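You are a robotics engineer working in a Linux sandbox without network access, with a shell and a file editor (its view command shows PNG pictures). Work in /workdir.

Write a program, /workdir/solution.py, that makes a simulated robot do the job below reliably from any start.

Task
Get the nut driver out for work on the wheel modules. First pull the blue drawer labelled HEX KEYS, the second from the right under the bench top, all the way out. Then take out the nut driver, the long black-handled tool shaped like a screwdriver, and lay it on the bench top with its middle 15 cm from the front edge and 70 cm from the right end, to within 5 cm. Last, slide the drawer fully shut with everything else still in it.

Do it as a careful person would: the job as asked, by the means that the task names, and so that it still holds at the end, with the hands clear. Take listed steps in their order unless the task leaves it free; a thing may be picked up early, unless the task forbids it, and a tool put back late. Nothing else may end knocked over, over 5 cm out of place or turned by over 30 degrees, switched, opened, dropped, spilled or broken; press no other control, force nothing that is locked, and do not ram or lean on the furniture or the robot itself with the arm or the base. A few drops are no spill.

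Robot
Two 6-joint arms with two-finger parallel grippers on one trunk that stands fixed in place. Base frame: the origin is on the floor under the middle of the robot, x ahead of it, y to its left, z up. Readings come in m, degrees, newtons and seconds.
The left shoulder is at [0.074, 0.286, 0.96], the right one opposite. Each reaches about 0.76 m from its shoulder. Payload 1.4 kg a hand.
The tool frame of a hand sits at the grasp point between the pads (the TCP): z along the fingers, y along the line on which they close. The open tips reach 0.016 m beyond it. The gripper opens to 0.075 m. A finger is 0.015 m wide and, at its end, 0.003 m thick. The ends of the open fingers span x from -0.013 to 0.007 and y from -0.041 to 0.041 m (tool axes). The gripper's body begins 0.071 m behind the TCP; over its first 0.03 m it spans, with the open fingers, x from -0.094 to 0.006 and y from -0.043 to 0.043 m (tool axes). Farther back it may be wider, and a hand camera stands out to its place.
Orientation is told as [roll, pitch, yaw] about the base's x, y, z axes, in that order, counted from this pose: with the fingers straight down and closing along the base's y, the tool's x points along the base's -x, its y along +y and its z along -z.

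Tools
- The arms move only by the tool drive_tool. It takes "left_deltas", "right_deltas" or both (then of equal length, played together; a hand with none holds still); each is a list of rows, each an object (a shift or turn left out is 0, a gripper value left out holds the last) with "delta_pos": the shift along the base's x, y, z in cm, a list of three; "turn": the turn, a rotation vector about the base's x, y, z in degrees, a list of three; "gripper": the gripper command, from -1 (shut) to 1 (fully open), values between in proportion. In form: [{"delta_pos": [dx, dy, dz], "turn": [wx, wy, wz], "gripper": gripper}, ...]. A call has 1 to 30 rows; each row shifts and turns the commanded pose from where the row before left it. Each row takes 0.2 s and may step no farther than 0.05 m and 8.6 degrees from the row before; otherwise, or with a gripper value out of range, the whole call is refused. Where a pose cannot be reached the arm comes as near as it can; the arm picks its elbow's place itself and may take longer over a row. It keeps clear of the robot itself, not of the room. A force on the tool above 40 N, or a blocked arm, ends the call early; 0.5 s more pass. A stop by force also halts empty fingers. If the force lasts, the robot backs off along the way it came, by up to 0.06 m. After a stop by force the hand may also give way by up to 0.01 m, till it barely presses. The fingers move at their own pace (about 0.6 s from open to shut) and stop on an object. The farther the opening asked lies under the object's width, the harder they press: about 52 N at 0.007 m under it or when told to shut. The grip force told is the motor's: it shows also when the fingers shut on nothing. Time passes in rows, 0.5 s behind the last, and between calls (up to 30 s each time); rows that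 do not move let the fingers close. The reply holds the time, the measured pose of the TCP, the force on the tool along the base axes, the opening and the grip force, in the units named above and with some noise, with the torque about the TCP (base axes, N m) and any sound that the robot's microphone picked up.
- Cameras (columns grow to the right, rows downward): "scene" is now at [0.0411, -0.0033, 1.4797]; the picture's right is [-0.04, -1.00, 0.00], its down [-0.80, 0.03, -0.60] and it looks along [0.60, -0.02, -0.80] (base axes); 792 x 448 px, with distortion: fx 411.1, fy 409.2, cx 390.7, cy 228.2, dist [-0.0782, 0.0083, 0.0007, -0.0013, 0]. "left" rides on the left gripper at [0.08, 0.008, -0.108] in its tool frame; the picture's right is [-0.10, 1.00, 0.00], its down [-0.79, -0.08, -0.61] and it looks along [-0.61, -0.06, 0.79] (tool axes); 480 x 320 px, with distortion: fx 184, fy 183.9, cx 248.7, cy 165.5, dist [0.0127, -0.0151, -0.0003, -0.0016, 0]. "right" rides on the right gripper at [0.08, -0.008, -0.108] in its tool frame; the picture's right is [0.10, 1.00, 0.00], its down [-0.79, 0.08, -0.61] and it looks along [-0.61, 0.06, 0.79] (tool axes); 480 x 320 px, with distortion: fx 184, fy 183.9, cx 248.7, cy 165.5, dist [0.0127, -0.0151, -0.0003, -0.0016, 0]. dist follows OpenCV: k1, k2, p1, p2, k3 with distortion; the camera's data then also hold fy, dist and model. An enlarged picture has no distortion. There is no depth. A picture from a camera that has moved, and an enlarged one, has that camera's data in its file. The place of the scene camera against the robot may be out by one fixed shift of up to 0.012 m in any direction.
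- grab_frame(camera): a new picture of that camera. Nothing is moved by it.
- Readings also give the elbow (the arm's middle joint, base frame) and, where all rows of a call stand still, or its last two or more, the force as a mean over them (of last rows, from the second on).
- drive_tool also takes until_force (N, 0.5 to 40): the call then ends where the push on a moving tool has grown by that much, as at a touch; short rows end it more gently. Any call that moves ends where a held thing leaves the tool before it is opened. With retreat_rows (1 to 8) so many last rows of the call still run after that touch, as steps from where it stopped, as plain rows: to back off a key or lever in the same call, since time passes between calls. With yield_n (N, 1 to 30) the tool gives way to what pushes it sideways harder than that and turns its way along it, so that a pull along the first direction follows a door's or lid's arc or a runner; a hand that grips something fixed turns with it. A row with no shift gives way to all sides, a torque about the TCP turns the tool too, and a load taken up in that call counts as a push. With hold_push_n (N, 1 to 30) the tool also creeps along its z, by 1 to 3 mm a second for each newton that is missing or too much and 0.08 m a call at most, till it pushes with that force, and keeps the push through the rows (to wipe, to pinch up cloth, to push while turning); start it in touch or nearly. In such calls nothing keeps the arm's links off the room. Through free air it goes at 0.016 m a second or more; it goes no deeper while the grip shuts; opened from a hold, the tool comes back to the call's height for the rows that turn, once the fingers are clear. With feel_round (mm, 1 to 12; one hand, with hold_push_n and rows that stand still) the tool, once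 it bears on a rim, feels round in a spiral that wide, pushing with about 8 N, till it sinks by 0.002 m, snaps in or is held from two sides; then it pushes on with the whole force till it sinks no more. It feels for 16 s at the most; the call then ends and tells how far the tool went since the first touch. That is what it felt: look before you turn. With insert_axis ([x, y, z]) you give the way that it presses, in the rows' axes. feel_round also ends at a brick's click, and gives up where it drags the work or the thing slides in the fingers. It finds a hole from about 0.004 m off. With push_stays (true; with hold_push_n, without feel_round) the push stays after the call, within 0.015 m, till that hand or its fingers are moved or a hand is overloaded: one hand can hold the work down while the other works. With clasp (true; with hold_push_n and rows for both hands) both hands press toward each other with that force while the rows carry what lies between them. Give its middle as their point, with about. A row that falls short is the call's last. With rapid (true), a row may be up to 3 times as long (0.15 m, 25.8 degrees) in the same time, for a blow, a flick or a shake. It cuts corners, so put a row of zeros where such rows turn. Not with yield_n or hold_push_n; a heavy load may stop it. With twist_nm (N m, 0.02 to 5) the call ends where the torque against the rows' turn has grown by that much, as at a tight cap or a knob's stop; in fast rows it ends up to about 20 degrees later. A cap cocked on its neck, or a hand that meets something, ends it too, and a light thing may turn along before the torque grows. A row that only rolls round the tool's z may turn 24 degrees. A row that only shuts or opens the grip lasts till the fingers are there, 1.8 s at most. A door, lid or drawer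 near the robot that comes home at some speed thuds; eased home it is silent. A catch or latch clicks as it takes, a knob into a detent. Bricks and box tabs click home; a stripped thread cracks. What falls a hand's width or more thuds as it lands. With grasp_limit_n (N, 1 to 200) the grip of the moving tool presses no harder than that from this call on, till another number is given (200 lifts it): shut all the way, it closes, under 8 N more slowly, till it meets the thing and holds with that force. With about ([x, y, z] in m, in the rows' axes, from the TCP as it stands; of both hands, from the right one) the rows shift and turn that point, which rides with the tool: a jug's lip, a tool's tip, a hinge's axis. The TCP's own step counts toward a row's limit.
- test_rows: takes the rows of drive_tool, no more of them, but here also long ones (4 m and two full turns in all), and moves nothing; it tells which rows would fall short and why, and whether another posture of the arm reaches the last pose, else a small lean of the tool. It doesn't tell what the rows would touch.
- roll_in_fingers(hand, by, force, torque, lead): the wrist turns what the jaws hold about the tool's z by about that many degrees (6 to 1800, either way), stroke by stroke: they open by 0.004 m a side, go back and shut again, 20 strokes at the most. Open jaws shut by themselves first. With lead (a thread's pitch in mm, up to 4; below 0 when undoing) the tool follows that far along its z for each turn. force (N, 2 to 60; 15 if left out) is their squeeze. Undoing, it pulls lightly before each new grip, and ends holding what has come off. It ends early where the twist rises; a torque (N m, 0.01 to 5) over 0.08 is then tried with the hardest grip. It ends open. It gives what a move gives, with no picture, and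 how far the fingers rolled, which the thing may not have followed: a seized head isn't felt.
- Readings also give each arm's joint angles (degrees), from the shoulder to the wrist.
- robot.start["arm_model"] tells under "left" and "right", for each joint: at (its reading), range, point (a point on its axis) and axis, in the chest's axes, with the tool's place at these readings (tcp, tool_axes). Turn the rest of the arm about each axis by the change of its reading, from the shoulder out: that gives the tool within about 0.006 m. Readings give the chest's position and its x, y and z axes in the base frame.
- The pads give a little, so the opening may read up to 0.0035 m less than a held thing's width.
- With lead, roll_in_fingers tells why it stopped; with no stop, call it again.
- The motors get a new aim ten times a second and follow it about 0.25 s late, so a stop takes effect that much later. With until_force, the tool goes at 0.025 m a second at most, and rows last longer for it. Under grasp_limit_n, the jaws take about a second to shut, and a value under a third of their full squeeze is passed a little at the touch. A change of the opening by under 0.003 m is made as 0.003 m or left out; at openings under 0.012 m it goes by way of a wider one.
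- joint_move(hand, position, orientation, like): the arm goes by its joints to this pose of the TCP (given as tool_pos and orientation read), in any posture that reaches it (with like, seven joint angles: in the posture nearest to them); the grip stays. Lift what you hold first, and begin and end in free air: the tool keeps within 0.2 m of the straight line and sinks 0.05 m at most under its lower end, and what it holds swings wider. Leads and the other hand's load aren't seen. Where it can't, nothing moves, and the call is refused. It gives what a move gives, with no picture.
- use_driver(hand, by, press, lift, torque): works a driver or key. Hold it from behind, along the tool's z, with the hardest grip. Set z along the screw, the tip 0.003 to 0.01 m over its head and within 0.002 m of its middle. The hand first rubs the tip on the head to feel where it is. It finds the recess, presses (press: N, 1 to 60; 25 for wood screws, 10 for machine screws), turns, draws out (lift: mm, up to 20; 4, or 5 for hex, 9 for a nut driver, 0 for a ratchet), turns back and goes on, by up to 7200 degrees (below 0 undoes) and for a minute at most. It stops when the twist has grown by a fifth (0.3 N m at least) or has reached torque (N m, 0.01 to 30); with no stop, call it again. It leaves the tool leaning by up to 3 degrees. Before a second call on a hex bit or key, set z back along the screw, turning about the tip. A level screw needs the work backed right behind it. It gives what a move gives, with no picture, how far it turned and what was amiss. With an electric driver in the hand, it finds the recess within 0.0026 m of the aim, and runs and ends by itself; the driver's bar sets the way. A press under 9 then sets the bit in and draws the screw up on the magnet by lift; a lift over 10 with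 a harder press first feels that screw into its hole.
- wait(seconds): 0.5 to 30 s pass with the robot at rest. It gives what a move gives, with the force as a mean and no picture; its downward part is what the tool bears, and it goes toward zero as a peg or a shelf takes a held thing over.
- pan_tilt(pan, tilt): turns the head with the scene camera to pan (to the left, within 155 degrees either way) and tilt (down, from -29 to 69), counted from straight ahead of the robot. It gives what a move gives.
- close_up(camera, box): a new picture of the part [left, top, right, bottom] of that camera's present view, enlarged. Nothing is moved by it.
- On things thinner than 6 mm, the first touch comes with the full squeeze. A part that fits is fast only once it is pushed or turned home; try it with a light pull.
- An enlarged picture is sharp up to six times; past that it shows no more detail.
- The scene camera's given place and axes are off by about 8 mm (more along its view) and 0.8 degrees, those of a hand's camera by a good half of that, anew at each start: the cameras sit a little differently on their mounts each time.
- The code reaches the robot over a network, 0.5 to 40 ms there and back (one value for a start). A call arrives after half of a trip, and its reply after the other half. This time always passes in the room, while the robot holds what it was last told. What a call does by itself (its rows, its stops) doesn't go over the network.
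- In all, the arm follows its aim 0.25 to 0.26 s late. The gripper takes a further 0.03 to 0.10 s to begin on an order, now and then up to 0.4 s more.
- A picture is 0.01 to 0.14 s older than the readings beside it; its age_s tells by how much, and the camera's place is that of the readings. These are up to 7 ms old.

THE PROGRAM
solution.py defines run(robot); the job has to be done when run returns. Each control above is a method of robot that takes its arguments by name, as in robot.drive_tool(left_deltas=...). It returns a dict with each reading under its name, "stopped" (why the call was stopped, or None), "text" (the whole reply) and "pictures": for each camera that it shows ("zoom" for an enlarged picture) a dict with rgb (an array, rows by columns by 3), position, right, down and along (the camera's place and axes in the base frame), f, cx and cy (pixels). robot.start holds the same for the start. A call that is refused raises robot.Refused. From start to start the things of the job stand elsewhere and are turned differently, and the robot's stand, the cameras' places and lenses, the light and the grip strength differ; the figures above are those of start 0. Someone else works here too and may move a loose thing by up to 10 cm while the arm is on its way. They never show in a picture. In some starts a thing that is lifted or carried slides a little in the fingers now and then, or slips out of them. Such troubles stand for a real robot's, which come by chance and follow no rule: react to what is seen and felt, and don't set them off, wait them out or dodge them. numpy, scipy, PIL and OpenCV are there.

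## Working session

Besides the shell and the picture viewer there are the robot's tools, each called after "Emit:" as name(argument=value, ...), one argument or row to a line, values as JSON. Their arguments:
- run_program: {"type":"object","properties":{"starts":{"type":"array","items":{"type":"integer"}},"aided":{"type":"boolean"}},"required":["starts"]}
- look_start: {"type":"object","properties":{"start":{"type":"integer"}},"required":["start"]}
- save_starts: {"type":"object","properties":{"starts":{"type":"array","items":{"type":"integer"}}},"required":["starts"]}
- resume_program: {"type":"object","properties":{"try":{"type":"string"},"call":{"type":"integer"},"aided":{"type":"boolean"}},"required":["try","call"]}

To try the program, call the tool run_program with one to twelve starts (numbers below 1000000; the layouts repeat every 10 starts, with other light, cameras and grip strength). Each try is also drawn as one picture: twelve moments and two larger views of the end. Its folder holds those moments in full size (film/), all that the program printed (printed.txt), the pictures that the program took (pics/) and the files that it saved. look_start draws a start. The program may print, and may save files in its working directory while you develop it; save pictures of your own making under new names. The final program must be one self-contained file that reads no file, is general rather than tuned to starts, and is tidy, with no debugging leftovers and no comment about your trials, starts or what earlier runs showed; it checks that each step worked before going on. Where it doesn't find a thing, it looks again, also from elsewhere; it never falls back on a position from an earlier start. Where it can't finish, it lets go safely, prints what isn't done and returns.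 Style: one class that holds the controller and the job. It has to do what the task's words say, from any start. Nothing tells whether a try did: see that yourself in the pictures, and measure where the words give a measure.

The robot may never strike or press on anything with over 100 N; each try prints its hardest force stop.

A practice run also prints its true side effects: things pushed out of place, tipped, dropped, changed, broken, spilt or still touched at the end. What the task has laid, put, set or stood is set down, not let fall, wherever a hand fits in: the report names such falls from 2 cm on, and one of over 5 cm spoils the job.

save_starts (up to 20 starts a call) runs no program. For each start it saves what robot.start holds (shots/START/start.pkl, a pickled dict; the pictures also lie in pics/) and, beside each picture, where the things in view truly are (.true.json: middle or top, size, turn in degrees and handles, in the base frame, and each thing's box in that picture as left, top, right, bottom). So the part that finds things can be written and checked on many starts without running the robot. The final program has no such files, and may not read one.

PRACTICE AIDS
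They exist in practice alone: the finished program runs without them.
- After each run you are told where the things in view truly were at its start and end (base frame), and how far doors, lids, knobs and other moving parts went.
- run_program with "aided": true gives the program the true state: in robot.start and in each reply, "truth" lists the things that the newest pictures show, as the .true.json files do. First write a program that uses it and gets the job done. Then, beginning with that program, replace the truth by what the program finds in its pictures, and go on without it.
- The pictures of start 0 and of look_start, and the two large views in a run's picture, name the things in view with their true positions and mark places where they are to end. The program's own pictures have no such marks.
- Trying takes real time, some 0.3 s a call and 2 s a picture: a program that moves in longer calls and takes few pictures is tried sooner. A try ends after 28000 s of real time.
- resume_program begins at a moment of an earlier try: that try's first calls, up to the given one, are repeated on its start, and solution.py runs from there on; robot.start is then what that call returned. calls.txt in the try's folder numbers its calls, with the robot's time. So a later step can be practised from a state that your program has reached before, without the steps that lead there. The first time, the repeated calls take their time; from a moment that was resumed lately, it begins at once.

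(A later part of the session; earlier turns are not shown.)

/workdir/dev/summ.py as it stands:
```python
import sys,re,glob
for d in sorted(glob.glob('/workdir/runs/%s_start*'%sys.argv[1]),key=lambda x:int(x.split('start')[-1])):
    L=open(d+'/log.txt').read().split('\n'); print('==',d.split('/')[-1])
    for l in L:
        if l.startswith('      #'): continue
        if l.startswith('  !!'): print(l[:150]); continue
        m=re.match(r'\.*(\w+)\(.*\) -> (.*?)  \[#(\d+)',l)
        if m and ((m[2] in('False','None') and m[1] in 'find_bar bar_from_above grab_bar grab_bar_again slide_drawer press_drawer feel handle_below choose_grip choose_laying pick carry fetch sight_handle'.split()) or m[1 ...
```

Emit:
run_program(
  starts=[30,31,33,34,37,39,40,47],
  aided=true,
)

```text
start 30: the program ran to its end; ended at 331 s after 238 calls; force stops 0; side effects: none; picture: runs/017_start30/film.png
truly, at the start (base frame, m): hex key drawer middle [0.849, -0.29, 0.71], slid to 0.0 (shut 0.0, open 0.4); workbench right end top [0.46, -0.629, 0.86], turned -135.0 degrees
truly, at the end (base frame, m): hex key drawer middle [0.849, -0.29, 0.71], slid to -0.0 (shut 0.0, open 0.4); nut driver middle [0.644, -0.361, 0.869], turned -90.0 degrees; flanged bearing middle [0.516, -0.7, 0.864], turned -55.0 degrees; flanged bearing middle [0.495, -0.742, 0.864], turned -35.0 degrees; spur gear middle [0.583, -0.654, 0.866], turned 173.0 degrees; wiring drawer middle [0.471, -0.668, 0.71], slid to 0.0 (shut 0.0, open 0.4); square tube middle [0.446, -0.848, 0.873], turned -133.0 degrees
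truly, parts that move: hex key drawer slides from 0 (shut) to 400 (open) mm: 0 at the start, 0 to 400 on the way, -0 at the end; wiring drawer slides from 0 (shut) to 400 (open) mm: 0 at the start, 0 to 0 on the way, 0 at the end
Done: the nut driver lies in its place and the drawer is shut.

start 31: the program ran to its end; ended at 245 s after 197 calls; force stops 0; side effects: none; picture: runs/017_start31/film.png
truly, at the start (base frame, m): hex key drawer middle [0.778, -0.29, 0.71], slid to 0.0 (shut 0.0, open 0.4); workbench right end top [0.389, -0.629, 0.86], turned -135.0 degrees; flanged bearing middle [0.424, -0.742, 0.864], turned -35.0 degrees; spur gear middle [0.513, -0.654, 0.866], turned 173.0 degrees; wiring drawer middle [0.4, -0.668, 0.71], slid to 0.0 (shut 0.0, open 0.4); square tube middle [0.375, -0.848, 0.873], turned -133.0 degrees; big spur gear middle [0.594, -0.601, 0.866], turned 9.0 degrees; wash tub middle [0.516, -0.792, 0.895], turned -135.0 degrees
truly, at the end (base frame, m): hex key drawer middle [0.778, -0.29, 0.71], slid to -0.0 (shut 0.0, open 0.4); nut driver middle [0.57, -0.39, 0.875], turned 91.0 degrees; workbench right end top [0.389, -0.629, 0.86], turned -135.0 degrees; flanged bearing middle [0.446, -0.7, 0.864], turned -55.0 degrees; flanged bearing middle [0.424, -0.742, 0.864], turned -35.0 degrees; spur gear middle [0.513, -0.654, 0.866], turned 173.0 degrees; wiring drawer middle [0.4, -0.668, 0.71], slid to 0.0 (shut 0.0, open 0.4); big spur gear middle [0.594, -0.601, 0.866], turned 9.0 degrees; square tube middle [0.375, -0.848, 0.873], turned -133.0 degrees; wash tub middle [0.516, -0.792, 0.895], turned -135.0 degrees
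truly, parts that move: hex key drawer slides from 0 (shut) to 400 (open) mm: 0 at the start, 0 to 400 on the way, -0 at the end; wiring drawer slides from 0 (shut) to 400 (open) mm: 0 at the start, 0 to 0 on the way, 0 at the end; module four wheel turns from 0 (shut) to 360 (open) degrees: -0 at the start, -0 to -0 on the way, -0 at the end; module four steering fork turns from 0 (shut) to 360 (open) degrees: 42 at the start, 42 to 42 on the way, 42 at the end
Done: the nut driver lies in its place and the drawer is shut.

start 33: the program ran to its end; ended at 255 s after 187 calls; force stops 0; side effects: none; picture: runs/017_start33/film.png
truly, at the start (base frame, m): hex key drawer middle [0.849, -0.29, 0.71], slid to 0.0 (shut 0.0, open 0.4); workbench right end top [0.46, -0.629, 0.86], turned -135.0 degrees
truly, at the end (base frame, m): hex key drawer middle [0.849, -0.29, 0.71], slid to -0.0 (shut 0.0, open 0.4); nut driver middle [0.629, -0.385, 0.875], turned 75.0 degrees; flanged bearing middle [0.516, -0.7, 0.864], turned -55.0 degrees; flanged bearing middle [0.495, -0.742, 0.864], turned -35.0 degrees; spur gear middle [0.583, -0.654, 0.866], turned 173.0 degrees; wiring drawer middle [0.471, -0.668, 0.71], slid to 0.0 (shut 0.0, open 0.4); square tube middle [0.446, -0.848, 0.873], turned -133.0 degrees
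truly, parts that move: hex key drawer slides from 0 (shut) to 400 (open) mm: 0 at the start, 0 to 400 on the way, -0 at the end; wiring drawer slides from 0 (shut) to 400 (open) mm: 0 at the start, 0 to 0 on the way, 0 at the end
Done: the nut driver lies in its place and the drawer is shut.

start 34: the program ran to its end; ended at 284 s after 215 calls; force stops 0; side effects: none; picture: runs/017_start34/film.png
truly, at the start (base frame, m): hex key drawer middle [0.814, -0.255, 0.71], slid to 0.0 (shut 0.0, open 0.4); workbench right end top [0.424, -0.594, 0.86], turned -135.0 degrees
truly, at the end (base frame, m): hex key drawer middle [0.814, -0.255, 0.71], slid to -0.0 (shut 0.0, open 0.4); nut driver middle [0.621, -0.328, 0.875], turned 90.0 degrees; workbench right end top [0.424, -0.594, 0.86], turned -135.0 degrees; flanged bearing middle [0.481, -0.665, 0.864], turned -55.0 degrees; flanged bearing middle [0.46, -0.707, 0.864], turned -35.0 degrees; spur gear middle [0.548, -0.619, 0.866], turned 173.0 degrees; wiring drawer middle [0.435, -0.633, 0.71], slid to 0.0 (shut 0.0, open 0.4); square tube middle [0.41, -0.813, 0.873], turned -133.0 degrees; big spur gear middle [0.629, -0.566, 0.866], turned 9.0 degrees; wash tub middle [0.552, -0.756, 0.895], turned -135.0 degrees
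truly, parts that move: hex key drawer slides from 0 (shut) to 400 (open) mm: 0 at the start, 0 to 400 on the way, -0 at the end; wiring drawer slides from 0 (shut) to 400 (open) mm: 0 at the start, 0 to 0 on the way, 0 at the end
Done: the nut driver lies in its place and the drawer is shut.

start 37: the program ran to its end; ended at 297 s after 228 calls; force stops 0; side effects: none; picture: runs/017_start37/film.png
truly, at the start (base frame, m): hex key drawer middle [0.778, -0.29, 0.71], slid to 0.0 (shut 0.0, open 0.4); workbench right end top [0.389, -0.629, 0.86], turned -135.0 degrees
truly, at the end (base frame, m): hex key drawer middle [0.778, -0.29, 0.71], slid to -0.0 (shut 0.0, open 0.4); nut driver middle [0.603, -0.394, 0.875], turned 58.0 degrees; workbench right end top [0.389, -0.629, 0.86], turned -135.0 degrees; flanged bearing middle [0.445, -0.7, 0.864], turned -55.0 degrees; flanged bearing middle [0.424, -0.742, 0.864], turned -35.0 degrees; spur gear middle [0.513, -0.654, 0.866], turned 173.0 degrees; wiring drawer middle [0.4, -0.669, 0.71], slid to 0.0 (shut 0.0, open 0.4); big spur gear middle [0.594, -0.601, 0.866], turned 9.0 degrees; square tube middle [0.375, -0.849, 0.873], turned -133.0 degrees; wash tub middle [0.516, -0.792, 0.895], turned -135.0 degrees
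truly, parts that move: hex key drawer slides from 0 (shut) to 400 (open) mm: 0 at the start, 0 to 400 on the way, -0 at the end; wiring drawer slides from 0 (shut) to 400 (open) mm: 0 at the start, 0 to 0 on the way, 0 at the end
Done: the nut driver lies in its place and the drawer is shut.

start 39: the program ran to its end; ended at 281 s after 220 calls; force stops 0; side effects: none; picture: runs/017_start39/film.png
truly, at the start (base frame, m): hex key drawer middle [0.778, -0.29, 0.71], slid to 0.0 (shut 0.0, open 0.4); workbench right end top [0.389, -0.629, 0.86], turned -135.0 degrees
truly, at the end (base frame, m): hex key drawer middle [0.778, -0.29, 0.71], slid to -0.0 (shut 0.0, open 0.4); nut driver middle [0.589, -0.385, 0.875], turned 47.0 degrees; workbench right end top [0.389, -0.629, 0.86], turned -135.0 degrees; flanged bearing middle [0.446, -0.7, 0.864], turned -55.0 degrees; flanged bearing middle [0.424, -0.742, 0.864], turned -35.0 degrees; spur gear middle [0.513, -0.654, 0.866], turned 173.0 degrees; wiring drawer middle [0.4, -0.668, 0.71], slid to 0.0 (shut 0.0, open 0.4); big spur gear middle [0.594, -0.601, 0.866], turned 9.0 degrees; square tube middle [0.375, -0.848, 0.873], turned -133.0 degrees; wash tub middle [0.516, -0.792, 0.895], turned -135.0 degrees
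truly, parts that move: hex key drawer slides from 0 (shut) to 400 (open) mm: 0 at the start, 0 to 400 on the way, -0 at the end; wiring drawer slides from 0 (shut) to 400 (open) mm: 0 at the start, 0 to 0 on the way, 0 at the end; module four wheel turns from 0 (shut) to 360 (open) degrees: -0 at the start, -0 to -0 on the way, -0 at the end; module four steering fork turns from 0 (shut) to 360 (open) degrees: 42 at the start, 42 to 42 on the way, 42 at the end
Done: the nut driver lies in its place and the drawer is shut.

start 40: the program ran to its end; ended at 231 s after 165 calls; force stops 0; side effects: none; picture: runs/017_start40/film.png
truly, at the start (base frame, m): hex key drawer middle [0.849, -0.29, 0.71], slid to 0.0 (shut 0.0, open 0.4); workbench right end top [0.46, -0.629, 0.86], turned -135.0 degrees; flanged bearing middle [0.516, -0.7, 0.864], turned -55.0 degrees; flanged bearing middle [0.495, -0.742, 0.864], turned -35.0 degrees; spur gear middle [0.583, -0.654, 0.866], turned 173.0 degrees; wiring drawer middle [0.471, -0.668, 0.71], slid to 0.0 (shut 0.0, open 0.4); square tube middle [0.446, -0.848, 0.873], turned -133.0 degrees
truly, at the end (base frame, m): hex key drawer middle [0.849, -0.29, 0.71], slid to -0.0 (shut 0.0, open 0.4); nut driver middle [0.638, -0.374, 0.875], turned -92.0 degrees; flanged bearing middle [0.516, -0.7, 0.864], turned -55.0 degrees; flanged bearing middle [0.495, -0.742, 0.864], turned -35.0 degrees; spur gear middle [0.583, -0.654, 0.866], turned 173.0 degrees; wiring drawer middle [0.471, -0.668, 0.71], slid to 0.0 (shut 0.0, open 0.4); square tube middle [0.446, -0.848, 0.873], turned -133.0 degrees
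truly, parts that move: hex key drawer slides from 0 (shut) to 400 (open) mm: 0 at the start, 0 to 400 on the way, -0 at the end; wiring drawer slides from 0 (shut) to 400 (open) mm: 0 at the start, 0 to 0 on the way, 0 at the end
Done: the nut driver lies in its place and the drawer is shut.

start 47: the program ran to its end; ended at 279 s after 207 calls; force stops 0; side effects: none; picture: runs/017_start47/film.png
truly, at the start (base frame, m): hex key drawer middle [0.778, -0.29, 0.71], slid to 0.0 (shut 0.0, open 0.4); workbench right end top [0.389, -0.629, 0.86], turned -135.0 degrees; flanged bearing middle [0.446, -0.7, 0.864], turned -55.0 degrees; flanged bearing middle [0.424, -0.742, 0.864], turned -35.0 degrees; spur gear middle [0.513, -0.654, 0.866], turned 173.0 degrees; wiring drawer middle [0.4, -0.668, 0.71], slid to 0.0 (shut 0.0, open 0.4); square tube middle [0.375, -0.848, 0.873], turned -133.0 degrees; big spur gear middle [0.594, -0.601, 0.866], turned 9.0 degrees; wash tub middle [0.516, -0.792, 0.895], turned -135.0 degrees
truly, at the end (base frame, m): hex key drawer middle [0.778, -0.29, 0.71], slid to -0.0 (shut 0.0, open 0.4); nut driver middle [0.577, -0.376, 0.875], turned -89.0 degrees; workbench right end top [0.389, -0.629, 0.86], turned -135.0 degrees; flanged bearing middle [0.446, -0.7, 0.864], turned -55.0 degrees; flanged bearing middle [0.424, -0.742, 0.864], turned -35.0 degrees; spur gear middle [0.513, -0.654, 0.866], turned 173.0 degrees; wiring drawer middle [0.4, -0.668, 0.71], slid to 0.0 (shut 0.0, open 0.4); big spur gear middle [0.594, -0.601, 0.866], turned 9.0 degrees; square tube middle [0.375, -0.848, 0.873], turned -133.0 degrees; red wire spool middle [0.46, -0.672, 0.714], turned -135.0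 degrees; wash tub middle [0.516, -0.792, 0.895], turned -135.0 degrees; white wire spool middle [0.347, -0.785, 0.714], turned -135.0 degrees; black wire spool middle [0.424, -0.749, 0.714], turned -135.0 degrees
truly, parts that move: hex key drawer slides from 0 (shut) to 400 (open) mm: 0 at the start, 0 to 400 on the way, -0 at the end; wiring drawer slides from 0 (shut) to 400 (open) mm: 0 at the start, 0 to 0 on the way, 0 at the end
Done: the nut driver lies in its place and the drawer is shut.
```

```bash
cd /workdir; python3 dev/summ.py 017 | grep -v choose_laying | tr '\n' '|' | sed 's/==/\n==/g' | cut -c1-700; echo; for s in 30 37; do echo == $s; grep -vE '^      #' runs/017_start$s/log.txt | grep -E 'eye|truth|drivers_in|pick|carry|!!' | uniq | cut -c1-210; done
```

```text
== 017_start30|   feel False #29|   choose_grip (0.010,-1,0,15) #62|  !! #87 stopped in row 5 (right hand): the held thing left the tool; the commanded pose is now the measured one | stopped|   carry False #87|   fetch False #91|   choose_grip (0.010,-1,0,20) #95|  !! #118 stopped in row 8 (right hand): the held thing left the tool; the commanded pose is now the measured one | stopped|   carry False #118|   fetch False #122|   choose_grip (0.010,-1,0,10) #126|
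== 017_start31|   choose_grip (0.010,1,10,-5) #65|
== 017_start33|   feel False #30|   choose_grip (0.010,1,10,-15) #66|
== 017_start34|   choose_grip (0.010,1,10,-15) #89|
== 017_start37|   choose_grip (0.010,-1,0,5) #73|  !! #98 stopped in row 7 (right hand): the held thing left the tool; the commanded pose is now the measured one | stopped|   carry False #98|   fetch False #102|   choose_grip (0.010,-1,0,0) #106|
== 017_start39|   grab_bar False #30|   find_bar None #37|   find_bar None #39|   bar_from_above None #39|   choose_grip (0.010,-1,0,5) #100|
== 017_start40|   feel False #27|   choose_grip (0.010,-1,0,15) #59|
== 017_start47|  !! #54 left hand out of reach, approached as far as the arm can: row 6 (row 6: the arm would meet the robot's body; short by 0.003 m and 0.0 degrees|  !! #55 left hand out of reach, approached as far as the arm can: row 2 (row 2: the arm would meet the robot's body; short by 0.009 m and 0.0 degrees|   choose_grip (0.010,-1,0,5) #60|  !! #114 left hand out of reach, approached as far as the arm can: row 4 (row 4: the arm would meet the robot's body; short by 0.005 m and 0.0 degree|  !! #115 left hand out of reach, approached as far as the arm can: row 2 (row 2: the arm would meet the robot's body; short by 0.008 m and 0.0 degree|  !! #116 left hand out of reach, approached as

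== 30
eye [0. 0. 0.] corner [ 0.057 -0.739  0.   ] yaw -44.881956928681895 goal [ 0.657 -0.349  0.875]
eye [0.    0.    0.035] corner [ 0.059 -0.776  0.   ] yaw -44.881956928681895 goal [ 0.66  -0.386  0.875]
      truth driver [0.541, -0.011, 0.704] [[0.492, 0.037, 0.704]] -44.0 0
..drivers_in(([ 0.598 -0.038  0.704],0.240,0.240),False) -> ((1.950,[0.502 0.028 0.704],[ 0.703 -0.711  0.   ]))  [#62 1.1s]
      truth driver [0.541, -0.011, 0.704] [[0.492, 0.037, 0.704]] -44.0 0
..pick(right,[0.502 0.028 0.704],[ 0.703 -0.711  0.   ],(0.010,-1,0,15)) -> ([0.5   0.048 0.704],[ 0.729 -0.684  0.   ])  [#85 0.7s]
  !! #87 stopped in row 5 (right hand): the held thing left the tool; the commanded pose is now the measured one | stopped
..carry(right,[0.5   0.048 0.704],[ 0.729 -0.684  0.   ],([ 0.654 -0.317  0.892],z[ 0.5   0.   -0.87])) -> False  [#87 0.1s]
      truth driver [0.549, 0.009, 0.702] [[0.503, 0.059, 0.705]] -48.0 79
..drivers_in(([ 0.66  -0.386  0.875],0.200,0.300),False) -> ()  [#93 0.8s]
      truth driver [0.549, 0.009, 0.702] [[0.503, 0.059, 0.705]] -48.0 79
..drivers_in(([ 0.598 -0.038  0.704],0.240,0.240),False) -> ((1.910,[0.513 0.052 0.704],[ 0.625 -0.78  -0.   ]))  [#95 1.0s]
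      truth driver [0.549, 0.009, 0.702] [[0.503, 0.059, 0.705]] -48.0 79
..pick(right,[0.513 0.052 0.704],[ 0.625 -0.78  -0.   ],(0.010,-1,0,20)) -> ([0.511 0.07  0.704],[ 0.654 -0.757 -0.   ])  [#116 0.8s]
  !! #118 stopped in row 8 (right hand): the held thing left the tool; the commanded pose is now the measured one | stopped
..carry(right,[0.511 0.07  0.704],[ 0.654 -0.757 -0.   ],([ 0.654 -0.316  0.892],z[ 0.5   0.   -0.87])) -> False  [#118 0.1s]
      truth driver [0.507, 0.002, 0.699] [[0.452, 0.042, 0.705]] -35.0 169
..drivers_in(([ 0.66  -0.386  0.875],0.200,0.300),False) -> ()  [#124 1.0s]
      truth driver [0.507, 0.002, 0.699] [[0.452, 0.042, 0.705]] -35.0 169
..drivers_in(([ 0.598 -0.038  0.704],0.240,0.240),False) -> ((1.972,[0.461 0.034 0.704],[ 0.803 -0.596  0.   ]))  [#126 1.4s]
      truth driver [0.507, 0.002, 0.699] [[0.452, 0.042, 0.705]] -35.0 169
..pick(right,[0.461 0.034 0.704],[ 0.803 -0.596  0.   ],(0.010,-1,0,10)) -> ([0.456 0.059 0.704],[ 0.817 -0.577  0.   ])  [#148 0.6s]
..carry(right,[0.456 0.059 0.704],[ 0.817 -0.577  0.   ],([ 0.651 -0.312  0.892],z[ 0.5   0.   -0.87])) -> True  [#157 0.3s]
      truth driver [0.644, -0.361, 0.869] [[0.644, -0.294, 0.875]] -90.0 176
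..drivers_in(([ 0.66  -0.386  0.875],0.200,0.300),False) -> ((1.982,[ 0.656 -0.308  0.875],[-0.018 -1.    -0.   ]))  [#163 1.0s]
      truth driver [0.644, -0.361, 0.869] [[0.644, -0.294, 0.875]] -90.0 176
.drivers_in(([ 0.66  -0.386  0.875],0.200,0.300),False) -> ((1.991,[ 0.656 -0.307  0.875],[-0.011 -1.    -0.   ]))  [#238 0.8s]
== 37
eye [0. 0. 0.] corner [-0.018 -0.77   0.   ] yaw -44.5165477021214 goal [ 0.58  -0.376  0.875]
eye [ 0.     0.    -0.006] corner [-0.018 -0.764  0.   ] yaw -44.5165477021214 goal [ 0.58  -0.37   0.875]
      truth driver [0.47, -0.011, 0.704] [[0.421, 0.037, 0.704]] -44.0 0
..drivers_in(([ 0.517 -0.022  0.704],0.238,0.240),False) -> ((1.935,[0.427 0.036 0.704],[ 0.713 -0.701  0.   ]))  [#73 1.1s]
      truth driver [0.47, -0.011, 0.704] [[0.421, 0.037, 0.704]] -44.0 0
..pick(right,[0.427 0.036 0.704],[ 0.713 -0.701  0.   ],(0.010,-1,0,5)) -> ([0.432 0.025 0.704],[ 0.701 -0.713  0.   ])  [#97 0.8s]
  !! #98 stopped in row 7 (right hand): the held thing left the tool; the commanded pose is now the measured one | stopped
..carry(right,[0.432 0.025 0.704],[ 0.701 -0.713  0.   ],([ 0.582 -0.331  0.893],z[ 0.34  0.   -0.94])) -> False  [#98 0.0s]
      truth driver [0.459, -0.017, 0.704] [[0.409, 0.029, 0.704]] -43.0 0
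..drivers_in(([ 0.58  -0.37   0.875],0.200,0.300),False) -> ()  [#104 0.7s]
      truth driver [0.459, -0.017, 0.704] [[0.409, 0.029, 0.704]] -43.0 0
..drivers_in(([ 0.517 -0.022  0.704],0.238,0.240),False) -> ((1.944,[0.414 0.032 0.704],[ 0.703 -0.711 -0.   ]))  [#106 1.1s]
      truth driver [0.459, -0.017, 0.704] [[0.409, 0.029, 0.704]] -43.0 0
..pick(right,[0.414 0.032 0.704],[ 0.703 -0.711 -0.   ],(0.010,-1,0,0)) -> ([0.42  0.019 0.704],[ 0.734 -0.679 -0.   ])  [#128 0.7s]
..carry(right,[0.42  0.019 0.704],[ 0.734 -0.679 -0.   ],([ 0.56  -0.424  0.893],z[ 0.3  -0.17 -0.94])) -> True  [#148 0.4s]
      truth driver [0.603, -0.394, 0.875] [[0.567, -0.452, 0.875]] 58.0 22
..drivers_in(([ 0.58  -0.37   0.875],0.200,0.300),False) -> ((1.923,[ 0.575 -0.444  0.875],[0.431 0.902 0.   ]))  [#154 0.8s]
      truth driver [0.603, -0.394, 0.875] [[0.567, -0.452, 0.875]] 58.0 22
.drivers_in(([ 0.58  -0.37   0.875],0.200,0.300),False) -> ((1.910,[ 0.575 -0.443  0.875],[0.442 0.897 0.   ]))  [#228 1.2s]
```

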